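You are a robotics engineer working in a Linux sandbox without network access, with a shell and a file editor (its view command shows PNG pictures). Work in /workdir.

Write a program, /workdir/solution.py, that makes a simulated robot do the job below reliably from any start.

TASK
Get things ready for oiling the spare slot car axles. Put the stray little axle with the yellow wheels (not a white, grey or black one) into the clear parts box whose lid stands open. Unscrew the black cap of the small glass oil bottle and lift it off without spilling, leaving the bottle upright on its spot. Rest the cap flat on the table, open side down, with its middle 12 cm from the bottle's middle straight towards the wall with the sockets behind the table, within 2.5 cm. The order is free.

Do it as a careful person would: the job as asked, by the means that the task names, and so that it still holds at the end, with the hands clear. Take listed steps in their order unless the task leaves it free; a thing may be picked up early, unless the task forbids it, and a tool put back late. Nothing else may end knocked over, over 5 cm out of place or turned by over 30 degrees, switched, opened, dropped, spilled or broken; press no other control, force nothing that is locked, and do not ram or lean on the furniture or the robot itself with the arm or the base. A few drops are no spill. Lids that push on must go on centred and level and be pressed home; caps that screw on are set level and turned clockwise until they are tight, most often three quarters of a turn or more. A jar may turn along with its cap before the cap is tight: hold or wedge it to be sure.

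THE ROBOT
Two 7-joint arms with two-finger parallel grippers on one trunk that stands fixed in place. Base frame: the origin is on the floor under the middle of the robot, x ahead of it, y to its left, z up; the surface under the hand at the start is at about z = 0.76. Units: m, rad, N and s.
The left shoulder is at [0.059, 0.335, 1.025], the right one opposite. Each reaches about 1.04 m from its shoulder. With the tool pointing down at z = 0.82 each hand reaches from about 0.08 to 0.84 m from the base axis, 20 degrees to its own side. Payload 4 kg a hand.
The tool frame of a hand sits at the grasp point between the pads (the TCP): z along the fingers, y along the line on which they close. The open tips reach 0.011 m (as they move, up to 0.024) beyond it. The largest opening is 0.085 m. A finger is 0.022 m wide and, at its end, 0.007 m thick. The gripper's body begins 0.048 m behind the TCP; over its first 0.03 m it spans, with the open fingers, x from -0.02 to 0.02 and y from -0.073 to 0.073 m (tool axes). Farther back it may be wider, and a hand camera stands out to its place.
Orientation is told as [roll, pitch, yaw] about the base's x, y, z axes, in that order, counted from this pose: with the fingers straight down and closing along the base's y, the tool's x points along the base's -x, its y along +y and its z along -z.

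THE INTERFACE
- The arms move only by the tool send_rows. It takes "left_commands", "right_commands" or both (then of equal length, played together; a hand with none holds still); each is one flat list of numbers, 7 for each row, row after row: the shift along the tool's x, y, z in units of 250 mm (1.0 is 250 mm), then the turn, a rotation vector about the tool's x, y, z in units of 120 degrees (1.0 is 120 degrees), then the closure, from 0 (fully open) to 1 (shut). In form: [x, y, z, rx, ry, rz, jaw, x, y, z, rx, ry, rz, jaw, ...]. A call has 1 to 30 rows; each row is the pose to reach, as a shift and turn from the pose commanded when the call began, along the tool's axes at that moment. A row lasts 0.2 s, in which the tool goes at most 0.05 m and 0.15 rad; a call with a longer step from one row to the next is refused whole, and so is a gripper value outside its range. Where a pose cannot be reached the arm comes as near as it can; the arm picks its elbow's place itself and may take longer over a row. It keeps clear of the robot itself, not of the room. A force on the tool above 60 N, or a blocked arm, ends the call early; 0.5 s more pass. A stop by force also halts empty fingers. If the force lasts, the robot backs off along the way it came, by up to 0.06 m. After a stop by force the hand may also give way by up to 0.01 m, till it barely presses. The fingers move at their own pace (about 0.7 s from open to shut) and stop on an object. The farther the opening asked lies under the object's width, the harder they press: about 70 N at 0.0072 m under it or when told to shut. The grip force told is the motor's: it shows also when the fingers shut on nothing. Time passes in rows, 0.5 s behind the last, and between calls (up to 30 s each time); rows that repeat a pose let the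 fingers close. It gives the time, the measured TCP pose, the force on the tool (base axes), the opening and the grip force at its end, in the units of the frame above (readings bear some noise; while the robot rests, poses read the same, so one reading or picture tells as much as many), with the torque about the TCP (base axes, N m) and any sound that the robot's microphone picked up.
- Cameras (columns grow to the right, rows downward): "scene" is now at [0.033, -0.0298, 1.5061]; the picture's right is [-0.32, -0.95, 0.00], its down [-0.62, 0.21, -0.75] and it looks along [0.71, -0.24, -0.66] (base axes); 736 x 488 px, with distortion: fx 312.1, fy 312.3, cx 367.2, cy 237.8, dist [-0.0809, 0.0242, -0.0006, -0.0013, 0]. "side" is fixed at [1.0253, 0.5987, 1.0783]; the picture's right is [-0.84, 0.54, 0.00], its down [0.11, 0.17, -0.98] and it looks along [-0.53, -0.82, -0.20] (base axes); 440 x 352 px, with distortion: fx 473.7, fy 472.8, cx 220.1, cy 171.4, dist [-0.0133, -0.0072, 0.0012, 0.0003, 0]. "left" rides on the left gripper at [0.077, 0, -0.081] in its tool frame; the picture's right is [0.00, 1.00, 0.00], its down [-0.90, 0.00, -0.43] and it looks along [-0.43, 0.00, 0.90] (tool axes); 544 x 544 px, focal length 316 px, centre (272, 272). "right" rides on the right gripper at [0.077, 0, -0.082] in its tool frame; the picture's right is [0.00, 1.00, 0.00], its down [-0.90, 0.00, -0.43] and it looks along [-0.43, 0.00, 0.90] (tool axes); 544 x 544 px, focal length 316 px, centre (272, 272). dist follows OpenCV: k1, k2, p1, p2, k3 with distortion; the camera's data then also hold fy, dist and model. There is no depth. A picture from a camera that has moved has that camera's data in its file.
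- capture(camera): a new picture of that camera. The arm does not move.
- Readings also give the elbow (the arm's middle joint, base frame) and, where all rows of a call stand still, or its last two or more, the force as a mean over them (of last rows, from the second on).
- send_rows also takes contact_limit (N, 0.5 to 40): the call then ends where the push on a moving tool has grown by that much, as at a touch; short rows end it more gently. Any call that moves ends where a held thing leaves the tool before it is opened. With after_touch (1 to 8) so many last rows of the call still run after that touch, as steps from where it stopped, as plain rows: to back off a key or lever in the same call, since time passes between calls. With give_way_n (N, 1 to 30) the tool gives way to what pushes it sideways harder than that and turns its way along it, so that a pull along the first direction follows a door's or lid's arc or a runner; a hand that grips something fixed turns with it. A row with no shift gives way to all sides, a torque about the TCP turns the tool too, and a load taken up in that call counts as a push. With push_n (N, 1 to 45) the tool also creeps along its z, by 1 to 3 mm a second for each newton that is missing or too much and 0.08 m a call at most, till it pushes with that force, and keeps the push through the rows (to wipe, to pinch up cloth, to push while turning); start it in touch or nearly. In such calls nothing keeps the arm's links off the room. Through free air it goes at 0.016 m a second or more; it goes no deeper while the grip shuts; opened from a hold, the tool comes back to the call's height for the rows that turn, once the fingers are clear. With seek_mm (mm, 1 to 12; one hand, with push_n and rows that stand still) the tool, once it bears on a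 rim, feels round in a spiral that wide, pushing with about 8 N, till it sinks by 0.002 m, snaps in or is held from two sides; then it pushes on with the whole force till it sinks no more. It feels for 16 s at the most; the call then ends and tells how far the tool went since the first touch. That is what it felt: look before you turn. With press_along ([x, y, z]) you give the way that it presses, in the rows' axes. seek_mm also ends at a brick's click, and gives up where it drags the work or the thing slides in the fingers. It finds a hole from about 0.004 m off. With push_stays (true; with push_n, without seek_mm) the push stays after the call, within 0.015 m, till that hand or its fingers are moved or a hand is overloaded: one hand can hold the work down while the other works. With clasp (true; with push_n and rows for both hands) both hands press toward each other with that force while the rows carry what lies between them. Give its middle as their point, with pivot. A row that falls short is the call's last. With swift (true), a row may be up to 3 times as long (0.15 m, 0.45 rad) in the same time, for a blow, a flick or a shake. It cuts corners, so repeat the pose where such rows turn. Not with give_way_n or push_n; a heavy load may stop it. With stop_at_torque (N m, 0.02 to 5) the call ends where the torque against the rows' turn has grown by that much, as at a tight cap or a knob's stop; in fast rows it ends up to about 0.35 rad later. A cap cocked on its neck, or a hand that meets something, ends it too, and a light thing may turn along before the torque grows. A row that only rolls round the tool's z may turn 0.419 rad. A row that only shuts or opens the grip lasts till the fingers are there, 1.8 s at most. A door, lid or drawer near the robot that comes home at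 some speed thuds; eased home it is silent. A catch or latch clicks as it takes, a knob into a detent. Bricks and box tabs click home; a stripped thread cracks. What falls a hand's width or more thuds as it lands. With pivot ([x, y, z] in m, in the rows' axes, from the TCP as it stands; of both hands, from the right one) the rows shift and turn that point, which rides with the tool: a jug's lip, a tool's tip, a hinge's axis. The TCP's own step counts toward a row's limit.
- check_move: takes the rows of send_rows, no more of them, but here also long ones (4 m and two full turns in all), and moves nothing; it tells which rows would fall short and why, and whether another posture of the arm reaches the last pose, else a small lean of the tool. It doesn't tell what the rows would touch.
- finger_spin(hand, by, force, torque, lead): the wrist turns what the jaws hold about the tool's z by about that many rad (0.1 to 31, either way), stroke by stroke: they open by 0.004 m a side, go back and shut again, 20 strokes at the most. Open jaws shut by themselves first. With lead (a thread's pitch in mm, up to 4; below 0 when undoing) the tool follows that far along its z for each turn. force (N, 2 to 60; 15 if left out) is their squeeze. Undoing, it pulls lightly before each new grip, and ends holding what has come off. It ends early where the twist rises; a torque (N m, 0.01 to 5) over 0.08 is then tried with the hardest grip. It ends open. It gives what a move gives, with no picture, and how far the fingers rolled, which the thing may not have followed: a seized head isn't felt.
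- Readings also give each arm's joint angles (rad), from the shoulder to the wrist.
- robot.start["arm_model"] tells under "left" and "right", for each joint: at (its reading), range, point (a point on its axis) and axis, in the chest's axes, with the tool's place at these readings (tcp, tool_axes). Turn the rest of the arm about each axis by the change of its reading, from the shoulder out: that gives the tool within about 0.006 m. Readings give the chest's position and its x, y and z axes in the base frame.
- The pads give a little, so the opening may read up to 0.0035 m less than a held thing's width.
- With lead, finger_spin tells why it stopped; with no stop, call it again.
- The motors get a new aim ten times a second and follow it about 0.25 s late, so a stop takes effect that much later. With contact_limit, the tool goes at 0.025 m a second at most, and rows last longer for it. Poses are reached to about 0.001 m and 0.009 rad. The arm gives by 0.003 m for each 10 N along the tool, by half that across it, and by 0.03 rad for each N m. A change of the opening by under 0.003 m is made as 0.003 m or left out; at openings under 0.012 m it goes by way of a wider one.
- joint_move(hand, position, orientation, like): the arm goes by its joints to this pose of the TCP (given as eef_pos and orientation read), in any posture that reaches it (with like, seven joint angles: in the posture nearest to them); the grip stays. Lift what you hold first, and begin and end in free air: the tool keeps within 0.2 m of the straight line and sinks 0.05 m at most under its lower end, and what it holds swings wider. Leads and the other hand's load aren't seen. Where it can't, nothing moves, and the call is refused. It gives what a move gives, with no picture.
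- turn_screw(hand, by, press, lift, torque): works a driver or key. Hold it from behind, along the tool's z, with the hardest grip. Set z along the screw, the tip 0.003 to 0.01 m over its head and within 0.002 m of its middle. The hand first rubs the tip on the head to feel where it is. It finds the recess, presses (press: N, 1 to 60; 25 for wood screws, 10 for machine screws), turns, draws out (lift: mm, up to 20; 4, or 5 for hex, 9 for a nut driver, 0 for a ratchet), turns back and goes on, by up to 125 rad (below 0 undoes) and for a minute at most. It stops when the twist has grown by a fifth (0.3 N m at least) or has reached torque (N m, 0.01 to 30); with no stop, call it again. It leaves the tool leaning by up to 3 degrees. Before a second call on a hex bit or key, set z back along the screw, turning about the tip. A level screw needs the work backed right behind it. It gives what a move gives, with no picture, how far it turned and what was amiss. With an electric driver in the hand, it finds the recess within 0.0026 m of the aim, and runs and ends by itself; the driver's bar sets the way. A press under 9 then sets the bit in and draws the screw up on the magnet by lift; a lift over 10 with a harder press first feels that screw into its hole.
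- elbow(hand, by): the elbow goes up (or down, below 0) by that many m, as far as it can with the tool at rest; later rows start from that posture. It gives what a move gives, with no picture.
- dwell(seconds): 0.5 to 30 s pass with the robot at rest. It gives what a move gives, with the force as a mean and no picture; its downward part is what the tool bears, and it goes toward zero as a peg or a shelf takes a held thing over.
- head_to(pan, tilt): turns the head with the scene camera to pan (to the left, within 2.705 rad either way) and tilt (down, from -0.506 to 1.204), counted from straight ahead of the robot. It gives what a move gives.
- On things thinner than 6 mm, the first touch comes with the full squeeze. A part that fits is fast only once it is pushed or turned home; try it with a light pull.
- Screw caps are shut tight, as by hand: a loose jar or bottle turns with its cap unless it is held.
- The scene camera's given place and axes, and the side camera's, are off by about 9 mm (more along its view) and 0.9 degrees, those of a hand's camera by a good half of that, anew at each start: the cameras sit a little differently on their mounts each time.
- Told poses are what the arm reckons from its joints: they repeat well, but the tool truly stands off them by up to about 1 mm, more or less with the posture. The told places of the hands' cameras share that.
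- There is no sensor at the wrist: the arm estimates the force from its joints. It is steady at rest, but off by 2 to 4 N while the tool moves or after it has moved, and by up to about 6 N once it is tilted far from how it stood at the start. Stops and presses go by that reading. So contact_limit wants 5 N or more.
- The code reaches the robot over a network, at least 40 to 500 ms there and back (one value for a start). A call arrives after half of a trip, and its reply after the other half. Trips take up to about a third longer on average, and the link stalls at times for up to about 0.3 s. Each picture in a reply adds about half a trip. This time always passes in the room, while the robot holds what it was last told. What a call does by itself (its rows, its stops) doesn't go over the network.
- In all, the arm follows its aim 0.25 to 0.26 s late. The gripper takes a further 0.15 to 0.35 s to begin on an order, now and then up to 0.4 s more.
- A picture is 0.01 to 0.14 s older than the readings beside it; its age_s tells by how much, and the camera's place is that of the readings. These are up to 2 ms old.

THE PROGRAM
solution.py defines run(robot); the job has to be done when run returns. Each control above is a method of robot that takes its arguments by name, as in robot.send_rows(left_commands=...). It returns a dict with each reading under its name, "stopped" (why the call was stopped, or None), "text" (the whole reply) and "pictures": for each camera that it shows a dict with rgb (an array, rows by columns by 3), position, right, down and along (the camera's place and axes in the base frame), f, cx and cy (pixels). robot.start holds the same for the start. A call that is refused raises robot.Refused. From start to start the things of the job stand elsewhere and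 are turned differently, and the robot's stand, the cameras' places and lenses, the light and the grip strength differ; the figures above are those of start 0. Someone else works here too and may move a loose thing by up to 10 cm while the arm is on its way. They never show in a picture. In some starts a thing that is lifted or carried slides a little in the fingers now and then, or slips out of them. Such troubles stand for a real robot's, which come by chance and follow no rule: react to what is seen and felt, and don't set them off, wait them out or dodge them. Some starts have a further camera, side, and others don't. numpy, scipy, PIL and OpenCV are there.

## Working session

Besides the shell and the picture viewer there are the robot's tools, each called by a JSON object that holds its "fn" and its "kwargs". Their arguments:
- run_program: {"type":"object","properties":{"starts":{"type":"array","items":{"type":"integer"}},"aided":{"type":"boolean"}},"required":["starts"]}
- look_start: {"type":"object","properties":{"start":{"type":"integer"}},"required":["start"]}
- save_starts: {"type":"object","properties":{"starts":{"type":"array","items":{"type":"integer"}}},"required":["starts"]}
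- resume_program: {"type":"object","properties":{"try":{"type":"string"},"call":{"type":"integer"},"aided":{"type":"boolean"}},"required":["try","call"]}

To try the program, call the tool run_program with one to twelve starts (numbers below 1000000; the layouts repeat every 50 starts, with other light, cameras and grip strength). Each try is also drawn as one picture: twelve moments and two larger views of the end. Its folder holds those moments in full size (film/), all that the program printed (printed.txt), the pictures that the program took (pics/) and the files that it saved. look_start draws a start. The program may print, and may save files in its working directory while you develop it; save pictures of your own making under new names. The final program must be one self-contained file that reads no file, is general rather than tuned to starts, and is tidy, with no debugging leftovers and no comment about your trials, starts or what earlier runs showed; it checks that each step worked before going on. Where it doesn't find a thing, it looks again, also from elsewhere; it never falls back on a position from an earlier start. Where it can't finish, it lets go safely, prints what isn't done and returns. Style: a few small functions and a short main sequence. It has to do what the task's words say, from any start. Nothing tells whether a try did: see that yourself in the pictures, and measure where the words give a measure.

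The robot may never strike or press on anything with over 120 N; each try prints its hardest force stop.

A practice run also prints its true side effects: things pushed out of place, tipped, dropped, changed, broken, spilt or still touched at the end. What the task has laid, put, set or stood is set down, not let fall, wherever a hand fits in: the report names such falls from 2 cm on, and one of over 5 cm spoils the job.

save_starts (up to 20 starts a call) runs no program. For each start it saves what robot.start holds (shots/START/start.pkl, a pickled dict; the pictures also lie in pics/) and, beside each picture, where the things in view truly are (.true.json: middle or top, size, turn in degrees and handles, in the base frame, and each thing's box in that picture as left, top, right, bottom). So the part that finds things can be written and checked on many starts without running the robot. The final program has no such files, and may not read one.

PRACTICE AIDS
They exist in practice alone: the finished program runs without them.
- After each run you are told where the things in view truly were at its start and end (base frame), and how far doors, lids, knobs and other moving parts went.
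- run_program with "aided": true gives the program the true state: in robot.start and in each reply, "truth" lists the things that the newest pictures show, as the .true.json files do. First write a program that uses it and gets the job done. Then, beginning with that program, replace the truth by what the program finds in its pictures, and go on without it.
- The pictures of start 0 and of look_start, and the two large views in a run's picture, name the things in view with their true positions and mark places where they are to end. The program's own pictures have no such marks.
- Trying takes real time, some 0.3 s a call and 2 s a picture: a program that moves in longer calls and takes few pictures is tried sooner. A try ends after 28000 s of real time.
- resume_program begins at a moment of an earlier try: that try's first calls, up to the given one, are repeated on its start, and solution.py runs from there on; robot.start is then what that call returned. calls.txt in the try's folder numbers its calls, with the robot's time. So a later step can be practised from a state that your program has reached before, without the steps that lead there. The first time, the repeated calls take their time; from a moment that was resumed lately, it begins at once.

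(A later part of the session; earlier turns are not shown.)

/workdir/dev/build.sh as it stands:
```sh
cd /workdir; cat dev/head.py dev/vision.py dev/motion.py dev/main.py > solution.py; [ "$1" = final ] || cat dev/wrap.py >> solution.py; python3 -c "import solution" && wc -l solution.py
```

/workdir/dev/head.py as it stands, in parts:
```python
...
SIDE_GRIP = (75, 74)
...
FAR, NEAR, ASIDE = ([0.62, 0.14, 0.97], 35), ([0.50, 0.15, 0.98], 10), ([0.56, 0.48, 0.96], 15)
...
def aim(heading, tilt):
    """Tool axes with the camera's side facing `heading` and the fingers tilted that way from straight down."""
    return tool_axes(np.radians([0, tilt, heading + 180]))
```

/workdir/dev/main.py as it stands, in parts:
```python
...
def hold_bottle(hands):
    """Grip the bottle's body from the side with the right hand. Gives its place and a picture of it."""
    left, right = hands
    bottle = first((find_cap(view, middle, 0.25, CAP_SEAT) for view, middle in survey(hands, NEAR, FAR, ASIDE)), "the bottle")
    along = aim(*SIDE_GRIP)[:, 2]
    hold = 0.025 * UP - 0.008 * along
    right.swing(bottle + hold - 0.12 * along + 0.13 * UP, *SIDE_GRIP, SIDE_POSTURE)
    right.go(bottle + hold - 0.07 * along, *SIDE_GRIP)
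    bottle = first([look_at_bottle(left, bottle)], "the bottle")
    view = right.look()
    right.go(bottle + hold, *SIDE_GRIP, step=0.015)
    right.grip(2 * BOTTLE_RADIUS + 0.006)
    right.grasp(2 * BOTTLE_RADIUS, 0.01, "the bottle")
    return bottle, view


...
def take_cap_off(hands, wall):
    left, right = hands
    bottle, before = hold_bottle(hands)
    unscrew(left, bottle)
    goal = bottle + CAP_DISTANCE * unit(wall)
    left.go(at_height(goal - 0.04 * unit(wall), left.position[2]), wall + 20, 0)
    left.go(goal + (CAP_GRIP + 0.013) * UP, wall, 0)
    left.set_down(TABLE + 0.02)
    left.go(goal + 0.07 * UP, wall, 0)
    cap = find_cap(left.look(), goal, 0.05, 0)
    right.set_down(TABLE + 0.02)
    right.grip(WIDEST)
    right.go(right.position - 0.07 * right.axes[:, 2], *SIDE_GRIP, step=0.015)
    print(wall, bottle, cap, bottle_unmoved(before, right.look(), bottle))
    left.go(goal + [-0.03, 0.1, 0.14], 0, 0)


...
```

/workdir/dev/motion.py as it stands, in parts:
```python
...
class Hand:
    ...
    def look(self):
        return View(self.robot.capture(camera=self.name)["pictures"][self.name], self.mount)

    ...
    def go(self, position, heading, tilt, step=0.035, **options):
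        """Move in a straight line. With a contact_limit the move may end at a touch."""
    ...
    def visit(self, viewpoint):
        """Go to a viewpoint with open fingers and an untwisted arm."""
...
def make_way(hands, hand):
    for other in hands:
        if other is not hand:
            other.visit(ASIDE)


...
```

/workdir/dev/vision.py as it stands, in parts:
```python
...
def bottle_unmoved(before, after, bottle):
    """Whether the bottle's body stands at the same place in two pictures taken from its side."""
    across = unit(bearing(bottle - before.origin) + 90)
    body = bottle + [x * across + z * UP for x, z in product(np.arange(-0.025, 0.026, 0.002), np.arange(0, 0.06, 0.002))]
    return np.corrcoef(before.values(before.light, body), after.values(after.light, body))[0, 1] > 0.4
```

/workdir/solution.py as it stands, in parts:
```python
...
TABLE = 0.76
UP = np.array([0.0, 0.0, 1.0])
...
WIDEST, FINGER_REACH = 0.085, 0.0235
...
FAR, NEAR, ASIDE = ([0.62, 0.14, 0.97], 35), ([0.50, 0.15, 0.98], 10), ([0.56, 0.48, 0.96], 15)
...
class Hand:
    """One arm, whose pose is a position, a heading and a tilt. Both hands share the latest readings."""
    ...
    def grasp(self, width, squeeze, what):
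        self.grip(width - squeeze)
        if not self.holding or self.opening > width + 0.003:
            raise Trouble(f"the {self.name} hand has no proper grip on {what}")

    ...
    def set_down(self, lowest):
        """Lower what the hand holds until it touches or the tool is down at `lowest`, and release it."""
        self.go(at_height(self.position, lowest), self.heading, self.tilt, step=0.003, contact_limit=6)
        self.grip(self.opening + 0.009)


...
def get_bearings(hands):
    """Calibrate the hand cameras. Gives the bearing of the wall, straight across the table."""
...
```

```bash
cd /workdir && python3 - <<'E'
s=open('dev/main.py').read()
s=s.replace('''    along = aim(*SIDE_GRIP)[:, 2]
''','''    make_way(hands, right)
    along = aim(*SIDE_GRIP)[:, 2]
''')
s=s.replace('''    print(wall, bottle, cap, bottle_unmoved(before, right.look(), bottle))
    left.go(goal + [-0.03, 0.1, 0.14], 0, 0)
''','''    if cap is None or not bottle_unmoved(before, right.look(), bottle): print("CHECK FAILED")
    left.visit(ASIDE)
''')
open('dev/main.py','w').write(s)
E
sh dev/build.sh; tail -32 runs/009_start10/log.txt | cut -c1-190
```

```text
629 solution.py
   look 11 put_axle_in_box left
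46.9 rise send_ l [0.7768, 0.0326, 0.8899] [-0.003, 0.529, 3.14] [-1.3, 0.2, 0.5] 0.0406 0.0 [0.6, 1.0, 0.4, 1.0, -0.1, 0.7, -0.4] None 
49.5 visit send_ l [0.4997, 0.1494, 0.9813] [0.004, 0.171, 3.14] [-0.3, -0.9, 0.9] 0.0851 0.0 [0.6, 0.3, 0.3, 1.7, -0.0, 1.0, -0.4] None 
   look 12 survey left
   look 13 survey left
56.1 swing joint r [0.5085, -0.0384, 0.9507] [0.007, 1.293, -1.827] [2.7, 0.5, -1.4] 0.0851 0.0 [-0.2, 0.8, -0.2, 2.1, 1.4, -1.1, -0.3] None 
57.8 hold_bottle send_ r [0.5208, 0.0078, 0.8058] [-0.008, 1.29, -1.84] [2.5, 0.1, -0.2] 0.0851 0.0 [-0.0, 1.2, -0.2, 2.0, 1.2, -1.1, 0.0] None 
59.6 look_at_bottle send_ l [0.5669, 0.0964, 0.8994] [-0.002, -0.005, -2.618] [-0.6, 0.9, 2.2] 0.0851 0.2 [0.6, 0.7, 0.4, 1.3, -0.3, 1.2, -0.8] None 
   look 14 look_at_bottle left
   look 15 hold_bottle right
61.5 hold_bottle send_ r [0.5391, 0.073, 0.7875] [0.004, 1.288, -1.831] [0.9, -0.4, 1.7] 0.0851 0.0 [0.1, 1.2, -0.3, 1.9, 1.1, -1.0, 0.0] None 
63.1 grip send_ r [0.5391, 0.0729, 0.7876] [-0.002, 1.288, -1.834] [0.9, 0.0, 2.1] 0.0381 0.0 [0.1, 1.2, -0.3, 1.9, 1.1, -1.0, 0.0] None 
64.6 grip send_ r [0.539, 0.0729, 0.7878] [-0.002, 1.29, -1.836] [1.3, 0.7, 3.0] 0.0307 72.3 [0.1, 1.2, -0.3, 1.9, 1.1, -1.0, 0.0] None 
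66.1 unscrew send_ l [0.54, 0.0798, 0.8899] [0.0, 0.005, -2.613] [0.5, 0.0, 0.6] 0.0442 0.0 [0.7, 0.7, 0.4, 1.4, -0.3, 1.1, -0.8] None 
67.7 unscrew send_ l [0.541, 0.0805, 0.8523] [-0.001, -0.002, -2.618] [-1.0, 0.6, 1.5] 0.0445 0.1 [0.7, 0.7, 0.4, 1.4, -0.3, 1.0, -0.8] None 
92.8 unscrew finge l [0.5406, 0.0799, 0.861] [-0.007, -0.003, -0.183] [-0.7, -0.1, -0.6] 0.0237 73.1 [0.9, 0.8, 0.9, 1.5, -0.7, 1.2, -2.9] it has come off its thread and is still held 
94.2 unscrew send_ l [0.5404, 0.0803, 0.8788] [0.002, 0.0, -0.183] [-1.4, -0.1, 0.4] 0.0237 39.1 [1.0, 0.8, 0.9, 1.4, -0.7, 1.2, -2.9] None 
99.3 take_cap_off send_ l [0.62, 0.0801, 0.8789] [0.0, 0.0, -2.789] [-2.2, -0.5, 1.4] 0.0237 38.8 [0.5, 0.9, 0.2, 1.1, -0.2, 1.2, -0.7] None 
100.7 take_cap_off send_ l [0.6604, 0.0804, 0.7998] [-0.002, 0.002, 3.14] [-2.4, -0.6, 0.2] 0.0237 38.9 [0.5, 1.0, 0.2, 1.0, -0.1, 1.2, -0.3] None 
102.7 set_down send_ l [0.6616, 0.0795, 0.7873] [-0.002, 0.002, 3.14] [-1.2, -0.7, 2.4] 0.0237 39.4 [0.5, 1.1, 0.2, 1.0, -0.2, 1.1, -0.3] stopped in row 7 (left hand): the force on the tool 
104.1 grip send_ l [0.6616, 0.0796, 0.7873] [-0.002, 0.002, 3.142] [-1.3, -0.8, 2.0] 0.0323 0.0 [0.5, 1.1, 0.2, 1.0, -0.2, 1.1, -0.3] None 
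105.2 take_cap_off send_ l [0.66, 0.0813, 0.8301] [0.005, 0.004, 3.14] [-0.5, -0.9, -0.7] 0.0323 0.0 [0.5, 1.0, 0.2, 0.9, -0.2, 1.2, -0.3] None 
   look 16 take_cap_off left
106.5 set_down send_ r [0.5391, 0.0729, 0.7878] [-0.002, 1.29, -1.836] [1.9, -0.1, 0.6] 0.0307 72.8 [0.1, 1.2, -0.3, 1.9, 1.1, -1.0, 0.0] stopped in row 3 (right hand): the force on the tool
107.9 grip send_ r [0.5392, 0.0729, 0.7878] [-0.002, 1.29, -1.836] [1.8, 0.2, -0.5] 0.0403 0.0 [0.1, 1.2, -0.3, 1.9, 1.1, -1.0, 0.0] None 
109.6 grip send_ r [0.5391, 0.0729, 0.7878] [-0.002, 1.29, -1.836] [1.8, 0.2, -0.5] 0.0851 0.1 [0.1, 1.2, -0.3, 1.9, 1.1, -1.0, 0.0] None 
111.4 take_cap_off send_ r [0.5215, 0.0078, 0.8072] [0.0, 1.29, -1.834] [2.2, 2.0, -1.9] 0.0851 0.0 [-0.1, 1.2, -0.2, 2.0, 1.2, -1.1, 0.1] None 
   look 17 take_cap_off right
113.0 take_cap_off send_ l [0.6302, 0.1809, 0.9004] [0.003, -0.002, -3.142] [-0.2, -3.1, 0.2] 0.0323 0.1 [0.3, 0.8, 0.2, 1.2, -0.1, 1.2, -0.2] None 
114.0 grip send_ r [0.5216, 0.0079, 0.807] [-0.002, 1.29, -1.836] [2.3, 2.1, -1.8] 0.0851 0.2 [-0.1, 1.2, -0.2, 2.0, 1.2, -1.1, 0.1] None 
115.7 let_go send_ r [0.5037, -0.0569, 0.8264] [0.0, 1.29, -1.834] [2.6, 1.3, -1.1] 0.0851 0.1 [-0.2, 1.1, -0.2, 2.1, 1.4, -1.1, 0.0] None 
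116.9 rise send_ r [0.5034, -0.0574, 0.89] [-0.002, 1.29, -1.838] [2.7, 1.5, -2.3] 0.0851 0.1 [-0.2, 0.9, -0.2, 2.1, 1.4, -1.1, -0.1] None 
```

{"fn": "run_program", "kwargs": {"starts": [1015,20016,519,73020,121,909022,4423,74,31025,777,6029,250030]}}

```text
start 1015: the program ran to its end; ended at 138 s after 59 calls; force stops 0; side effects: none; picture: runs/010_start1015/film.png
truly, at the start (base frame, m): front axle middle [0.443, -0.099, 0.764], turned -34.0 degrees; parts box middle [0.779, -0.053, 0.77], turned -90.0 degrees; axle oil bottle middle [0.49, 0.03, 0.8], turned -90.0 degrees; lid middle [0.49, 0.03, 0.834], turned -90.0 degrees; work table front strip top [0.525, -0.05, 0.76], turned -90.0 degrees; scorched armature middle [0.749, -0.318, 0.768], turned -98.0 degrees; split tyre middle [0.755, -0.285, 0.767], turned -90.0 degrees; parts tray middle [0.775, -0.32, 0.767], turned -90.0 degrees; chipped motor magnet middle [0.793, -0.275, 0.768], turned -90.0 degrees; motor armature middle [0.796, -0.312, 0.768], turned -70.0 degrees; rear wheelset middle [0.788, -0.355, 0.769], turned -115.0 degrees; motor armature middle [0.764, -0.105, 0.765], turned 165.0 degrees; motor armature middle [0.766, -0.095, 0.774], turned -152.0 degrees; motor armature middle [0.774, -0.101, 0.769], turned -101.0 degrees; motor magnet middle [0.77, -0.081, 0.772], turned 84.0 degrees; brush holder middle [0.788, -0.105, 0.769], turned -90.0 degrees
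truly, at the end (base frame, m): front axle middle [0.794, -0.018, 0.776], turned -91.0 degrees; parts box middle [0.779, -0.053, 0.77], turned -90.0 degrees; axle oil bottle middle [0.491, 0.031, 0.8], turned -91.0 degrees; lid middle [0.611, 0.03, 0.769], turned 54.0 degrees; work table front strip top [0.525, -0.05, 0.76], turned -90.0 degrees; slot car middle [0.73, 0.455, 0.778], turned 90.0 degrees; slot car middle [0.775, 0.445, 0.778], turned 90.0 degrees; pit board middle [0.775, 0.45, 0.764], turned -90.0 degrees; slot car middle [0.82, 0.458, 0.777], turned 90.0 degrees; slot car tyre middle [0.758, -0.045, 0.771], turned -75.0 degrees; motor armature middle [0.766, -0.095, 0.774], turned -152.0 degrees; slot car tyre middle [0.765, -0.056, 0.772], turned -47.0 degrees; motor magnet middle [0.77, -0.081, 0.772], turned 84.0 degrees; slot car tyre middle [0.769, -0.045, 0.772], turned -91.0 degrees; box divider middle [0.764, -0.013, 0.771], turned -90.0 degrees; motor end bell middle [0.767, -0.019, 0.773], turned -87.0 degrees
truly, parts that move: throttle plunger slides from 0 (shut) to 13 (open) mm: -0 at the start, -0 to -0 on the way, -0 at the end

start 20016: the program ran to its end; ended at 145 s after 65 calls; force stops 0; side effects: none; picture: runs/010_start20016/film.png
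truly, at the start (base frame, m): front axle middle [0.541, -0.127, 0.764], turned -95.0 degrees; parts box middle [0.829, 0.047, 0.77], turned -90.0 degrees; axle oil bottle middle [0.54, 0.13, 0.8], turned -90.0 degrees; lid middle [0.54, 0.13, 0.834], turned -90.0 degrees; work table front strip top [0.575, 0.05, 0.76], turned -90.0 degrees; throttle plunger middle [0.822, 0.32, 0.81], slid to -0.0 (shut 0.0, open 0.013)
truly, at the end (base frame, m): parts box middle [0.829, 0.047, 0.77], turned -90.0 degrees; axle oil bottle middle [0.54, 0.13, 0.8], turned -90.0 degrees; lid middle [0.659, 0.13, 0.769], turned 60.0 degrees; work table front strip top [0.575, 0.05, 0.76], turned -90.0 degrees; slot car middle [0.78, 0.555, 0.778], turned 90.0 degrees; slot car middle [0.825, 0.545, 0.778], turned 90.0 degrees; slot car tyre middle [0.808, 0.055, 0.771], turned -75.0 degrees; motor armature middle [0.816, 0.005, 0.774], turned -152.0 degrees; pit board middle [0.825, 0.55, 0.764], turned -90.0 degrees; throttle plunger middle [0.822, 0.32, 0.81], slid to -0.0 (shut 0.0, open 0.013); slot car tyre middle [0.819, 0.055, 0.772], turned -91.0 degrees; box divider middle [0.814, 0.087, 0.771], turned -90.0 degrees; motor end bell middle [0.817, 0.081, 0.773], turned -87.0 degrees; motor bulkhead middle [0.816, 0.081, 0.765], turned -3.0 degrees; tarnished pickup shoe middle [0.812, 0.101, 0.767], turned -171.0 degrees; tarnished pickup shoe middle [0.814, 0.106, 0.769], turned 2.0 degrees
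truly, parts that move: throttle plunger slides from 0 (shut) to 13 (open) mm: -0 at the start, -0 to -0 on the way, -0 at the end

start 519: the program ran to its end; ended at 141 s after 65 calls; force stops 0; side effects: none; picture: runs/010_start519/film.png
truly, at the start (base frame, m): front axle middle [0.595, -0.272, 0.764], turned 2.0 degrees; parts box middle [0.829, -0.003, 0.77], turned -90.0 degrees; axle oil bottle middle [0.54, 0.08, 0.8], turned -90.0 degrees; lid middle [0.54, 0.08, 0.834], turned -90.0 degrees; work table front strip top [0.575, 0.0, 0.76], turned -90.0 degrees
truly, at the end (base frame, m): front axle middle [0.844, 0.034, 0.777], turned -92.0 degrees; parts box middle [0.829, -0.003, 0.77], turned -90.0 degrees; axle oil bottle middle [0.539, 0.081, 0.8], turned -90.0 degrees; lid middle [0.66, 0.08, 0.769], turned 60.0 degrees; work table front strip top [0.575, 0.0, 0.76], turned -90.0 degrees; slot car middle [0.78, 0.505, 0.778], turned 90.0 degrees; slot car middle [0.825, 0.495, 0.778], turned 90.0 degrees; pit board middle [0.825, 0.5, 0.764], turned -90.0 degrees; motor armature middle [0.816, -0.045, 0.774], turned -152.0 degrees; motor armature middle [0.814, -0.055, 0.765], turned 165.0 degrees; motor end bell middle [0.817, 0.031, 0.773], turned -87.0 degrees; brush holder middle [0.838, -0.055, 0.769], turned -90.0 degrees; slot car chassis middle [0.836, -0.015, 0.771], turned -90.0 degrees; slot car middle [0.87, 0.508, 0.777], turned 90.0 degrees; slot car chassis middle [0.846, -0.016, 0.771], turned -90.0 degrees; throttle plunger middle [0.822, 0.27, 0.81], slid to -0.0 (shut 0.0, open 0.013)
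truly, parts that move: throttle plunger slides from 0 (shut) to 13 (open) mm: -0 at the start, -0 to -0 on the way, -0 at the end; parts box lid turns from 0 (shut) to 172 (open) degrees: 172 at the start, 172 to 172 on the way, 172 at the end; parts box latch turns from 0 (shut) to 110 (open) degrees: 13 at the start, 13 to 13 on the way, 13 at the end

start 73020: the program ran to its end; ended at 150 s after 65 calls; force stops 0; side effects: none; picture: runs/010_start73020/film.png
truly, at the start (base frame, m): front axle middle [0.631, -0.063, 0.764], turned 133.0 degrees; parts box middle [0.829, 0.047, 0.77], turned -90.0 degrees; axle oil bottle middle [0.54, 0.13, 0.8], turned -90.0 degrees; lid middle [0.54, 0.13, 0.834], turned -90.0 degrees; work table front strip top [0.575, 0.05, 0.76], turned -90.0 degrees; throttle plunger middle [0.822, 0.32, 0.81], slid to -0.0 (shut 0.0, open 0.013); speed controller middle [0.83, 0.32, 0.779], turned -90.0 degrees
truly, at the end (base frame, m): front axle middle [0.844, 0.083, 0.776], turned 87.0 degrees; parts box middle [0.829, 0.047, 0.77], turned -90.0 degrees; axle oil bottle middle [0.54, 0.13, 0.8], turned -90.0 degrees; lid middle [0.659, 0.129, 0.769], turned 60.0 degrees; work table front strip top [0.575, 0.05, 0.76], turned -90.0 degrees; slot car middle [0.78, 0.555, 0.778], turned 90.0 degrees; slot car middle [0.825, 0.545, 0.778], turned 90.0 degrees; pit board middle [0.825, 0.55, 0.764], turned -90.0 degrees; motor armature middle [0.816, 0.005, 0.774], turned -152.0 degrees; motor armature middle [0.814, -0.005, 0.765], turned 165.0 degrees; throttle plunger middle [0.822, 0.32, 0.81], slid to -0.0 (shut 0.0, open 0.013); motor end bell middle [0.817, 0.081, 0.773], turned -87.0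 degrees; tarnished pickup shoe middle [0.814, 0.105, 0.769], turned 2.0 degrees; brush holder middle [0.838, -0.005, 0.769], turned -90.0 degrees; slot car chassis middle [0.836, 0.035, 0.771], turned -90.0 degrees; speed controller middle [0.83, 0.32, 0.779], turned -90.0 degrees
truly, parts that move: throttle plunger slides from 0 (shut) to 13 (open) mm: -0 at the start, -0 to -0 on the way, -0 at the end; parts box lid turns from 0 (shut) to 172 (open) degrees: 172 at the start, 172 to 172 on the way, 172 at the end

start 121: the program ran to its end; ended at 145 s after 62 calls; force stops 0; side effects: none; picture: runs/010_start121/film.png
truly, at the start (base frame, m): front axle middle [0.67, -0.168, 0.764], turned 178.0 degrees; parts box middle [0.879, -0.003, 0.77], turned -90.0 degrees; axle oil bottle middle [0.59, 0.08, 0.8], turned -90.0 degrees; lid middle [0.59, 0.08, 0.834], turned -90.0 degrees; work table front strip top [0.625, 0.0, 0.76], turned -90.0 degrees; split tyre middle [0.855, -0.235, 0.767], turned -90.0 degrees; scorched armature middle [0.849, -0.268, 0.768], turned -98.0 degrees; motor magnet middle [0.854, -0.023, 0.765], turned -106.0 degrees; motor armature middle [0.86, -0.047, 0.765], turned -165.0 degrees; motor armature middle [0.866, -0.045, 0.774], turned -152.0 degrees; box divider middle [0.864, -0.037, 0.771], turned -90.0 degrees; motor armature middle [0.864, -0.055, 0.765], turned 165.0 degrees; motor magnet middle [0.866, -0.03, 0.772], turned -96.0 degrees; motor magnet middle [0.863, -0.018, 0.772], turned -6.0 degrees; motor magnet middle [0.87, -0.031, 0.772], turned 84.0 degrees
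truly, at the end (base frame, m): front axle middle [0.894, 0.032, 0.776], turned 87.0 degrees; parts box middle [0.879, -0.003, 0.77], turned -90.0 degrees; axle oil bottle middle [0.59, 0.08, 0.8], turned -90.0 degrees; lid middle [0.711, 0.079, 0.769], turned 56.0 degrees; work table front strip top [0.625, 0.0, 0.76], turned -90.0 degrees; slot car middle [0.83, 0.505, 0.778], turned 90.0 degrees; slot car tyre middle [0.858, 0.005, 0.771], turned -75.0 degrees; motor magnet middle [0.863, -0.018, 0.772], turned -6.0 degrees; motor armature middle [0.866, -0.045, 0.774], turned -152.0 degrees; slot car tyre middle [0.865, -0.006, 0.772], turned -47.0 degrees; motor magnet middle [0.87, -0.031, 0.772], turned 84.0 degrees; slot car tyre middle [0.869, 0.005, 0.772], turned -91.0 degrees; box divider middle [0.864, 0.037, 0.771], turned -90.0 degrees; motor end bell middle [0.867, 0.031, 0.773], turned -87.0 degrees; motor bulkhead middle [0.866, 0.031, 0.765], turned -3.0 degrees; slot car tyre middle [0.876, 0.005, 0.772], turned -90.0 degrees
truly, parts that move: throttle plunger slides from 0 (shut) to 13 (open) mm: -0 at the start, -0 to -0 on the way, -0 at the end

start 909022: the program ran to its end; ended at 125 s after 62 calls; force stops 0; side effects: none; picture: runs/010_start909022/film.png
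truly, at the start (base frame, m): front axle middle [0.555, 0.026, 0.764], turned -95.0 degrees; parts box middle [0.779, 0.047, 0.77], turned -90.0 degrees; axle oil bottle middle [0.49, 0.13, 0.8], turned -90.0 degrees; lid middle [0.49, 0.13, 0.834], turned -90.0 degrees; work table front strip top [0.525, 0.05, 0.76], turned -90.0 degrees; split tyre middle [0.755, -0.185, 0.767], turned -90.0 degrees
truly, at the end (base frame, m): front axle middle [0.793, 0.081, 0.777], turned -85.0 degrees; parts box middle [0.779, 0.047, 0.77], turned -90.0 degrees; axle oil bottle middle [0.491, 0.13, 0.8], turned -91.0 degrees; lid middle [0.612, 0.131, 0.769], turned 59.0 degrees; work table front strip top [0.525, 0.05, 0.76], turned -90.0 degrees; slot car middle [0.73, 0.555, 0.778], turned 90.0 degrees; slot car middle [0.775, 0.545, 0.778], turned 90.0 degrees; pit board middle [0.775, 0.55, 0.764], turned -90.0 degrees; throttle plunger middle [0.772, 0.32, 0.81], slid to -0.0 (shut 0.0, open 0.013); slot car middle [0.82, 0.558, 0.777], turned 90.0 degrees; motor magnet middle [0.756, 0.017, 0.765], turned -143.0 degrees; speed controller middle [0.78, 0.32, 0.779], turned -90.0 degrees; motor magnet middle [0.762, 0.028, 0.772], turned 174.0 degrees; slot car tyre middle [0.758, 0.055, 0.771], turned -75.0 degrees; motor armature middle [0.76, 0.003, 0.765], turned -165.0 degrees; motor armature middle [0.766, 0.005, 0.774], turned -152.0 degrees
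truly, parts that move: throttle plunger slides from 0 (shut) to 13 (open) mm: -0 at the start, -0 to -0 on the way, -0 at the end

start 4423: the program ran to its end; ended at 130 s after 58 calls; force stops 0; side effects: none; picture: runs/010_start4423/film.png
truly, at the start (base frame, m): front axle middle [0.589, 0.074, 0.764], turned 59.0 degrees; parts box middle [0.779, -0.003, 0.77], turned -90.0 degrees; axle oil bottle middle [0.49, 0.08, 0.8], turned -90.0 degrees; lid middle [0.49, 0.08, 0.834], turned -90.0 degrees; work table front strip top [0.525, 0.0, 0.76], turned -90.0 degrees; throttle plunger middle [0.772, 0.27, 0.81], slid to -0.0 (shut 0.0, open 0.013); speed controller middle [0.78, 0.27, 0.779], turned -90.0 degrees
truly, at the end (base frame, m): front axle middle [0.794, 0.033, 0.776], turned 87.0 degrees; parts box middle [0.779, -0.003, 0.77], turned -90.0 degrees; axle oil bottle middle [0.49, 0.08, 0.8], turned -90.0 degrees; lid middle [0.611, 0.08, 0.769], turned 59.0 degrees; work table front strip top [0.525, 0.0, 0.76], turned -90.0 degrees; slot car middle [0.73, 0.505, 0.778], turned 90.0 degrees; slot car middle [0.775, 0.495, 0.778], turned 90.0 degrees; pit board middle [0.775, 0.5, 0.764], turned -90.0 degrees; slot car middle [0.82, 0.508, 0.777], turned 90.0 degrees; throttle plunger middle [0.772, 0.27, 0.81], slid to -0.0 (shut 0.0, open 0.013); motor magnet middle [0.762, -0.022, 0.772], turned 174.0 degrees; slot car tyre middle [0.758, 0.005, 0.771], turned -75.0 degrees; motor armature middle [0.76, -0.047, 0.765], turned -165.0 degrees; motor armature middle [0.766, -0.045, 0.774], turned -152.0 degrees; slot car tyre middle [0.765, -0.006, 0.772], turned -47.0 degrees; motor armature middle [0.764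, -0.055, 0.765], turned 165.0 degrees
truly, parts that move: throttle plunger slides from 0 (shut) to 13 (open) mm: -0 at the start, -0 to -0 on the way, -0 at the end

start 74: the program ran to its end; ended at 136 s after 58 calls; force stops 0; side effects: none; picture: runs/010_start74/film.png
truly, at the start (base frame, m): front axle middle [0.567, 0.059, 0.764], turned 98.0 degrees; parts box middle [0.779, -0.053, 0.77], turned -90.0 degrees; axle oil bottle middle [0.49, 0.03, 0.8], turned -90.0 degrees; lid middle [0.49, 0.03, 0.834], turned -90.0 degrees; work table front strip top [0.525, -0.05, 0.76], turned -90.0 degrees; throttle plunger middle [0.772, 0.22, 0.81], slid to -0.0 (shut 0.0, open 0.013); motor armature middle [0.766, -0.095, 0.774], turned -152.0 degrees; box divider middle [0.764, -0.087, 0.771], turned -90.0 degrees; motor magnet middle [0.754, -0.073, 0.765], turned -106.0 degrees; motor magnet middle [0.762, -0.072, 0.772], turned 174.0 degrees; motor armature middle [0.76, -0.097, 0.765], turned -165.0 degrees; motor magnet middle [0.766, -0.08, 0.772], turned -96.0 degrees; motor armature middle [0.764, -0.105, 0.765], turned 165.0 degrees; motor magnet middle [0.763, -0.068, 0.772], turned -6.0 degrees; slot car tyre middle [0.758, -0.045, 0.771], turned -75.0 degrees; slot car tyre middle [0.759, -0.056, 0.767], turned -83.0 degrees
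truly, at the end (base frame, m): front axle middle [0.791, -0.014, 0.779], turned 98.0 degrees; parts box middle [0.779, -0.053, 0.77], turned -90.0 degrees; axle oil bottle middle [0.49, 0.029, 0.8], turned -90.0 degrees; lid middle [0.609, 0.029, 0.769], turned 59.0 degrees; work table front strip top [0.525, -0.05, 0.76], turned -90.0 degrees; slot car middle [0.73, 0.455, 0.778], turned 90.0 degrees; slot car middle [0.775, 0.445, 0.778], turned 90.0 degrees; pit board middle [0.775, 0.45, 0.764], turned -90.0 degrees; slot car middle [0.82, 0.458, 0.777], turned 90.0 degrees; slot car tyre middle [0.758, -0.045, 0.771], turned -75.0 degrees; slot car tyre middle [0.759, -0.056, 0.767], turned -83.0 degrees; motor armature middle [0.76, -0.097, 0.765], turned -165.0 degrees; motor armature middle [0.766, -0.095, 0.774], turned -152.0 degrees; motor armature middle [0.764, -0.105, 0.765], turned 165.0 degrees; motor bulkhead middle [0.766, -0.03, 0.766], turned -6.0 degrees; motor end bell middle [0.767, -0.019, 0.773], turned -87.0 degrees
truly, parts that move: throttle plunger slides from 0 (shut) to 13 (open) mm: -0 at the start, -0 to -0 on the way, -0 at the end

start 31025: the program ran to its end; ended at 140 s after 61 calls; force stops 0; side effects: none; picture: runs/010_start31025/film.png
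truly, at the start (base frame, m): front axle middle [0.605, -0.292, 0.764], turned 132.0 degrees; parts box middle [0.879, -0.053, 0.77], turned -90.0 degrees; axle oil bottle middle [0.59, 0.03, 0.8], turned -90.0 degrees; lid middle [0.59, 0.03, 0.834], turned -90.0 degrees; work table front strip top [0.625, -0.05, 0.76], turned -90.0 degrees
truly, at the end (base frame, m): front axle middle [0.894, -0.018, 0.776], turned 88.0 degrees; parts box middle [0.879, -0.053, 0.77], turned -90.0 degrees; axle oil bottle middle [0.589, 0.03, 0.8], turned -88.0 degrees; lid middle [0.711, 0.031, 0.769], turned 62.0 degrees; work table front strip top [0.625, -0.05, 0.76], turned -90.0 degrees; slot car middle [0.83, 0.455, 0.778], turned 90.0 degrees; slot car tyre middle [0.858, -0.045, 0.771], turned -75.0 degrees; motor magnet middle [0.863, -0.068, 0.772], turned -6.0 degrees; motor armature middle [0.866, -0.095, 0.774], turned -152.0 degrees; slot car tyre middle [0.865, -0.056, 0.772], turned -46.0 degrees; motor magnet middle [0.87, -0.081, 0.772], turned 84.0 degrees; slot car tyre middle [0.869, -0.045, 0.772], turned -91.0 degrees; box divider middle [0.864, -0.013, 0.771], turned -90.0 degrees; motor end bell middle [0.867, -0.019, 0.773], turned -87.0 degrees; motor bulkhead middle [0.866, -0.019, 0.765], turned -3.0 degrees; slot car tyre middle [0.876, -0.045, 0.772], turned -90.0 degrees
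truly, parts that move: throttle plunger slides from 0 (shut) to 13 (open) mm: -0 at the start, -0 to -0 on the way, -0 at the end

start 777: the program ran to its end; ended at 132 s after 61 calls; force stops 0; side effects: none; picture: runs/010_start777/film.png
truly, at the start (base frame, m): front axle middle [0.547, -0.329, 0.764], turned 125.0 degrees; parts box middle [0.779, -0.003, 0.77], turned -90.0 degrees; axle oil bottle middle [0.49, 0.08, 0.8], turned -90.0 degrees; lid middle [0.49, 0.08, 0.834], turned -90.0 degrees; work table front strip top [0.525, 0.0, 0.76], turned -90.0 degrees; split tyre middle [0.755, -0.235, 0.767], turned -90.0 degrees; scorched armature middle [0.749, -0.268, 0.768], turned -98.0 degrees; parts tray middle [0.775, -0.27, 0.767], turned -90.0 degrees; chipped motor magnet middle [0.793, -0.225, 0.768], turned -90.0 degrees; motor armature middle [0.796, -0.262, 0.768], turned -70.0 degrees; motor armature middle [0.766, -0.045, 0.774], turned -152.0 degrees; motor armature middle [0.764, -0.055, 0.765], turned 165.0 degrees; motor armature middle [0.76, -0.047, 0.765], turned -165.0 degrees; box divider middle [0.764, -0.037, 0.771], turned -90.0 degrees; rear wheelset middle [0.788, -0.305, 0.769], turned -115.0 degrees; motor armature middle [0.774, -0.051, 0.769], turned -101.0 degrees
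truly, at the end (base frame, m): front axle middle [0.796, 0.037, 0.78], turned 90.0 degrees; parts box middle [0.779, -0.003, 0.77], turned -90.0 degrees; axle oil bottle middle [0.488, 0.08, 0.8], turned -88.0 degrees; lid middle [0.609, 0.08, 0.769], turned 62.0 degrees; work table front strip top [0.525, 0.0, 0.76], turned -90.0 degrees; slot car middle [0.73, 0.505, 0.778], turned 90.0 degrees; slot car middle [0.775, 0.495, 0.778], turned 90.0 degrees; pit board middle [0.775, 0.5, 0.764], turned -90.0 degrees; slot car middle [0.82, 0.508, 0.777], turned 90.0 degrees; throttle plunger middle [0.772, 0.27, 0.81], slid to -0.0 (shut 0.0, open 0.013); motor armature middle [0.766, -0.045, 0.774], turned -152.0 degrees; motor end bell middle [0.767, 0.031, 0.773], turned -87.0 degrees; tarnished pickup shoe middle [0.762, 0.051, 0.767], turned -171.0 degrees; tarnished pickup shoe middle [0.764, 0.055, 0.769], turned 2.0 degrees; speed controller middle [0.78, 0.27, 0.779], turned -90.0 degrees; brush holder middle [0.788, -0.055, 0.769], turned -90.0 degrees
truly, parts that move: throttle plunger slides from 0 (shut) to 13 (open) mm: -0 at the start, -0 to -0 on the way, -0 at the end; parts box lid turns from 0 (shut) to 172 (open) degrees: 172 at the start, 172 to 172 on the way, 172 at the end; parts box latch turns from 0 (shut) to 110 (open) degrees: 13 at the start, 13 to 13 on the way, 13 at the end

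start 6029: the program ran to its end; ended at 130 s after 61 calls; force stops 0; side effects: none; picture: runs/010_start6029/film.png
truly, at the start (base frame, m): front axle middle [0.62, -0.226, 0.764], turned -59.0 degrees; parts box middle [0.879, -0.003, 0.77], turned -90.0 degrees; axle oil bottle middle [0.59, 0.08, 0.8], turned -90.0 degrees; lid middle [0.59, 0.08, 0.834], turned -90.0 degrees; work table front strip top [0.625, 0.0, 0.76], turned -90.0 degrees; throttle plunger middle [0.872, 0.27, 0.81], slid to -0.0 (shut 0.0, open 0.013); speed controller middle [0.88, 0.27, 0.779], turned -90.0 degrees
truly, at the end (base frame, m): front axle middle [0.894, 0.033, 0.776], turned -93.0 degrees; parts box middle [0.879, -0.003, 0.77], turned -90.0 degrees; axle oil bottle middle [0.592, 0.079, 0.8], turned -91.0 degrees; lid middle [0.711, 0.08, 0.769], turned 59.0 degrees; work table front strip top [0.625, 0.0, 0.76], turned -90.0 degrees; slot car middle [0.83, 0.505, 0.778], turned 90.0 degrees; slot car tyre middle [0.858, 0.005, 0.771], turned -75.0 degrees; motor armature middle [0.86, -0.047, 0.765], turned -165.0 degrees; motor armature middle [0.866, -0.045, 0.774], turned -152.0 degrees; motor armature middle [0.864, -0.055, 0.765], turned 165.0 degrees; motor end bell middle [0.867, 0.031, 0.773], turned -87.0 degrees; tarnished pickup shoe middle [0.862, 0.051, 0.767], turned -171.0 degrees; tarnished pickup shoe middle [0.864, 0.055, 0.769], turned 2.0 degrees; brush holder middle [0.888, -0.055, 0.769], turned -90.0 degrees; slot car chassis middle [0.886, -0.015, 0.771], turned -90.0 degrees; worn pickup shoe middle [0.871, 0.051, 0.767], turned 50.0 degrees
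truly, parts that move: throttle plunger slides from 0 (shut) to 13 (open) mm: -0 at the start, -0 to -0 on the way, -0 at the end

start 250030: the program ran to its end; ended at 131 s after 63 calls; force stops 0; side effects: none; picture: runs/010_start250030/film.png
truly, at the start (base frame, m): front axle middle [0.528, -0.031, 0.764], turned -99.0 degrees; parts box middle [0.829, -0.003, 0.77], turned -90.0 degrees; axle oil bottle middle [0.54, 0.08, 0.8], turned -90.0 degrees; lid middle [0.54, 0.08, 0.834], turned -90.0 degrees; work table front strip top [0.575, 0.0, 0.76], turned -90.0 degrees; scorched armature middle [0.799, -0.268, 0.768], turned -98.0 degrees; split tyre middle [0.805, -0.235, 0.767], turned -90.0 degrees; throttle plunger middle [0.822, 0.27, 0.81], slid to -0.0 (shut 0.0, open 0.013); parts tray middle [0.825, -0.27, 0.767], turned -90.0 degrees; chipped motor magnet middle [0.843, -0.225, 0.768], turned -90.0 degrees; motor armature middle [0.816, -0.045, 0.774], turned -152.0 degrees; motor armature middle [0.814, -0.055, 0.765], turned 165.0 degrees; motor armature middle [0.81, -0.047, 0.765], turned -165.0 degrees; motor magnet middle [0.806, -0.033, 0.765], turned -143.0 degrees; motor armature middle [0.846, -0.262, 0.768], turned -70.0 degrees; motor magnet middle [0.804, -0.023, 0.765], turned -106.0 degrees
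truly, at the end (base frame, m): front axle middle [0.844, 0.033, 0.776], turned -93.0 degrees; parts box middle [0.829, -0.003, 0.77], turned -90.0 degrees; axle oil bottle middle [0.539, 0.08, 0.8], turned -89.0 degrees; lid middle [0.659, 0.08, 0.769], turned 54.0 degrees; work table front strip top [0.575, 0.0, 0.76], turned -90.0 degrees; slot car middle [0.78, 0.505, 0.778], turned 90.0 degrees; slot car middle [0.825, 0.495, 0.778], turned 90.0 degrees; motor magnet middle [0.806, -0.033, 0.765], turned -143.0 degrees; pit board middle [0.825, 0.5, 0.764], turned -90.0 degrees; motor magnet middle [0.812, -0.022, 0.772], turned 174.0 degrees; slot car tyre middle [0.808, 0.005, 0.771], turned -75.0 degrees; motor armature middle [0.81, -0.047, 0.765], turned -165.0 degrees; motor armature middle [0.816, -0.045, 0.774], turned -152.0 degrees; slot car tyre middle [0.815, -0.006, 0.772], turned -47.0 degrees; motor armature middle [0.814, -0.055, 0.765], turned 165.0 degrees; slot car tyre middle [0.819, 0.005, 0.772], turned -91.0 degrees
truly, parts that move: throttle plunger slides from 0 (shut) to 13 (open) mm: -0 at the start, -0 to -0 on the way, -0 at the end
```

View /workdir/runs/010_start20016/film.png

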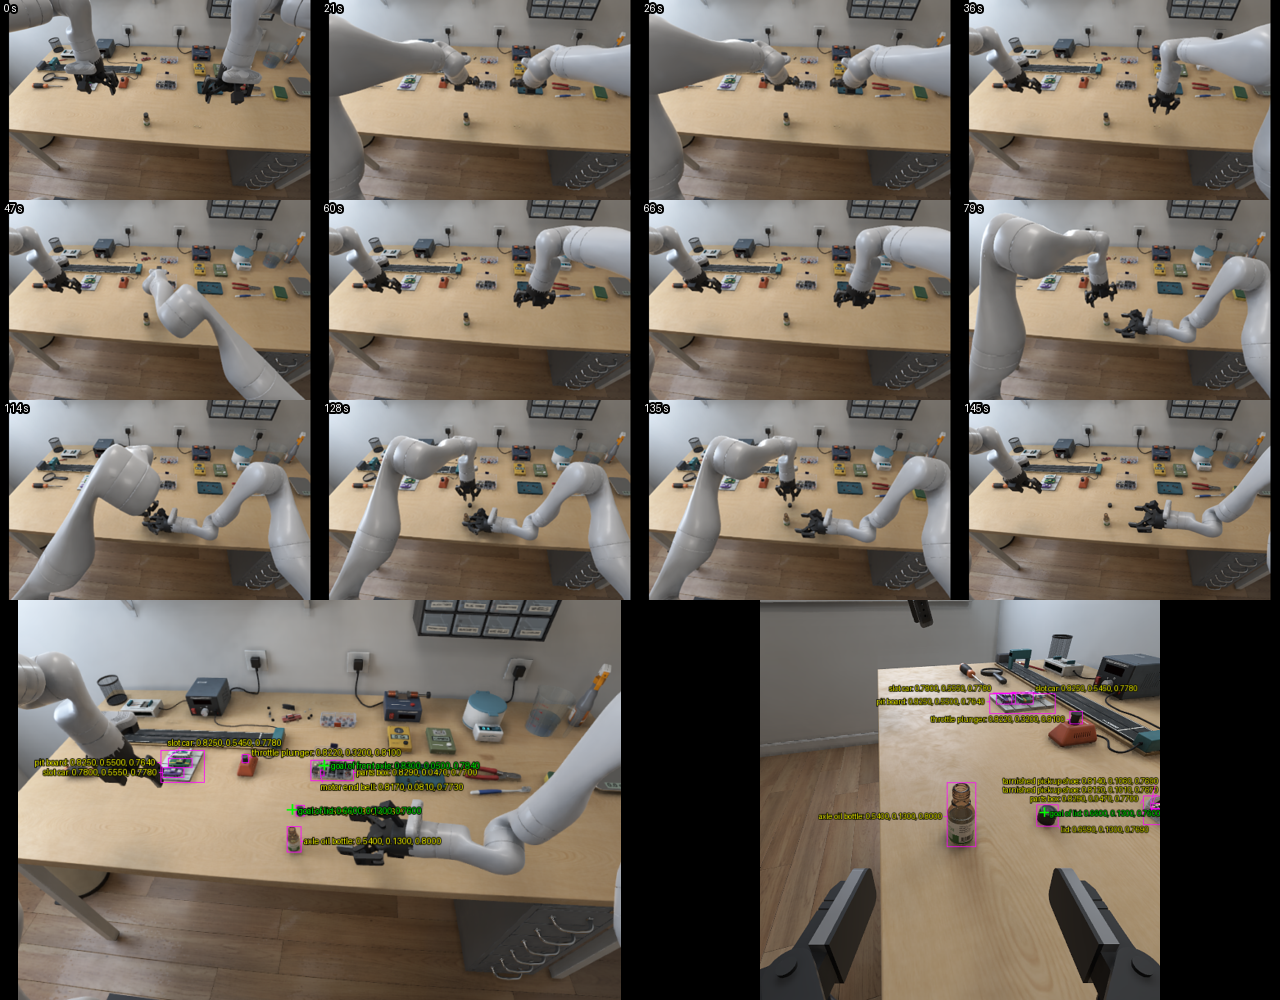

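```bash
cd /workdir && cat > dev/boxes.py <<'E'
import pickle,glob,sys,cv2,numpy as np
ims=[]
for f in sorted(sum([glob.glob(a+'/log.pkl') for a in sys.argv[1:]],[])):
    L=[e for e in pickle.load(open(f,'rb')) if e['tag'] in('put_axle_in_box','lay_in_box')]
    im=cv2.resize(L[-1]['pic']['rgb'][150:300,180:380,::-1],None,fx=1.5,fy=1.5,interpolation=cv2.INTER_CUBIC).copy(); cv2.putText(im,f.split('/')[1],(4,14),0,.5,(0,0,255),1); ims.append(im)
while len(ims)%5: ims.append(ims[0]*0)
cv2.imwrite('dev/m0.png',np.vstack([np.hstack(ims[i:i+5]) for i in range(0,len(ims),5)]))
E
python3 dev/boxes.py 'runs/009_*' 'runs/010_*'
```

```text
(no output)
```

View /workdir/dev/m0.png

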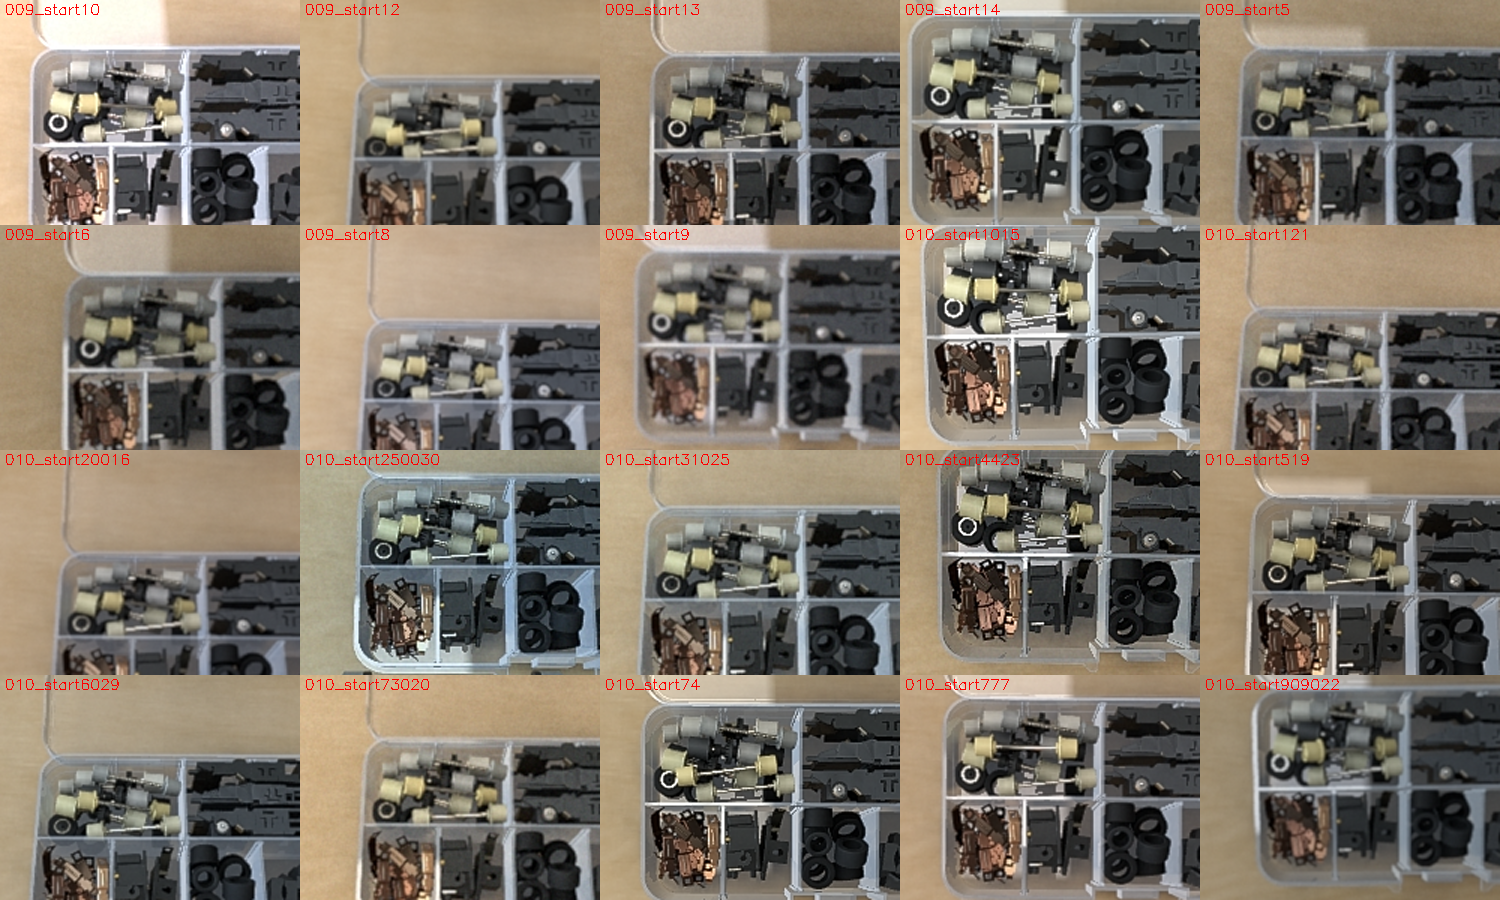

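```bash
cd /workdir && tail -3 runs/010_start519/calls.txt | cut -c1-200; tail -1 runs/010_start74/calls.txt | cut -c1-100;  tail -1 runs/010_start1015/calls.txt | cut -c1-100; cat > dev/flip.py <<'E'

def run(robot):
    readings = dict(robot.start)
    left, right = hands = [Hand(robot, name, readings) for name in ("left", "right")]
    left.heading, left.tilt = 0, 15; right.heading, right.tilt = SIDE_GRIP
    right.visit(ASIDE)
    get_bearings(hands); right.visit(ASIDE)
    lid = lambda: [t for t in readings["truth"] if t["name"] == "lid"][0]
    held = np.array([-0.002, 0, 0.0235])
    def looks():
        for h, t in ((-90, 0), (-45, 10), (0, 0), (45, 10), (90, 0)):
            c = np.array(lid()["centre"]); left.go(c + 0.06 * UP, h, t); left.look()
        print(lid())
    looks()
    for k in range(2):
        c = np.array(lid()["centre"]); left.gap = 0.045
        left.go(c - aim(-90, -30) @ held + 0.05 * UP, -90, -30)
        left.go(c - aim(-90, -30) @ held, -90, -30, step=0.005, contact_limit=8)
        left.grasp(0.024, 0.006, "cap")
        left.go(left.position + 0.015 * UP, -90, -30)
        left.go(c - aim(-90, 60) @ held + 0.015 * UP, -90, 60)
        left.set_down(TABLE + 0.015)
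        left.go(left.position + 0.05 * UP, -90, 60); left.gap = WIDEST
        looks()
        for v in (NEAR, FAR): left.visit(v); left.look()
E
cat dev/{head,vision,motion,main,flip,wrap}.py > solution.py
```

```text
63 137.7 s send_rows
64 139.5 s send_rows
65 140.8 s send_rows
58 135.9 s send_rows
59 138.2 s send_rows
```

{"fn": "resume_program", "kwargs": {"try": "010_start519", "call": 65, "aided": true}}

```text
start 519: the program crashed; ended at 177 s after 21 calls; force stops 0; side effects: none; picture: runs/011_start519/film.png
truly, at the start (base frame, m): front axle middle [0.595, -0.272, 0.764], turned 2.0 degrees; parts box middle [0.829, -0.003, 0.77], turned -90.0 degrees; axle oil bottle middle [0.54, 0.08, 0.8], turned -90.0 degrees; lid middle [0.54, 0.08, 0.834], turned -90.0 degrees; work table front strip top [0.575, 0.0, 0.76], turned -90.0 degrees
truly, at the end (base frame, m): front axle middle [0.844, 0.034, 0.777], turned -92.0 degrees; parts box middle [0.829, -0.003, 0.77], turned -90.0 degrees; axle oil bottle middle [0.539, 0.081, 0.8], turned -90.0 degrees; lid middle [0.66, 0.08, 0.769], turned 60.0 degrees; work table front strip top [0.575, 0.0, 0.76], turned -90.0 degrees; tarnished pickup shoe middle [0.811, 0.053, 0.767], turned -115.0 degrees; tarnished pickup shoe middle [0.814, 0.055, 0.769], turned 2.0 degrees; tarnished pickup shoe middle [0.812, 0.051, 0.767], turned -171.0 degrees; tarnished pickup shoe middle [0.811, 0.048, 0.763], turned -169.0 degrees; tarnished pickup shoe middle [0.814, 0.059, 0.764], turned -6.0 degrees; tarnished pickup shoe middle [0.812, 0.054, 0.763], turned 176.0 degrees; box divider middle [0.814, 0.037, 0.771], turned -90.0 degrees; bright pickup shoe middle [0.813, 0.042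, 0.763], turned -3.0 degrees; motor end bell middle [0.817, 0.031, 0.773], turned -87.0 degrees; bright pickup shoe middle [0.818, 0.041, 0.766], turned 2.0 degrees; slot car tyre middle [0.808, 0.005, 0.771], turned -75.0 degrees
truly, parts that move: throttle plunger slides from 0 (shut) to 13 (open) mm: -0 at the start, -0 to -0 on the way, -0 at the end; purple car rear wheels turns from 0 (shut) to 360 (open) degrees: 0 at the start, 0 to 0 on the way, 0 at the end
{'name': 'lid', 'centre': [0.66, 0.08, 0.769], 'size': [0.024, 0.024, 0.018], 'yaw': 60.0, 'tilt': 0, 'foot_top_z': [0.76, 0.778]}
Traceback (most recent call last):
  File "solution.py", line 653, in run
    try: _run(Spy(robot))
         ~~~~^^^^^^^^^^^^
  File "solution.py", line 610, in run
    left.go(c - aim(-90, -30) @ held + 0.05 * UP, -90, -30)
    ~~~~~~~^^^^^^^^^^^^^^^^^^^^^^^^^^^^^^^^^^^^^^^^^^^^^^^^
  File "solution.py", line 356, in go
    raise Trouble(f"the {self.name} hand did not arrive ({stopped})")
<run_path>.Trouble: the left hand did not arrive (None)
```

```bash
cd /workdir && sed -i 's/aim(-90, -30)/aim(90, -30)/; s/, -90, -30/, 90, -30/' dev/flip.py && cat dev/{head,vision,motion,main,flip,wrap}.py > solution.py
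```

```text
(no output)
```

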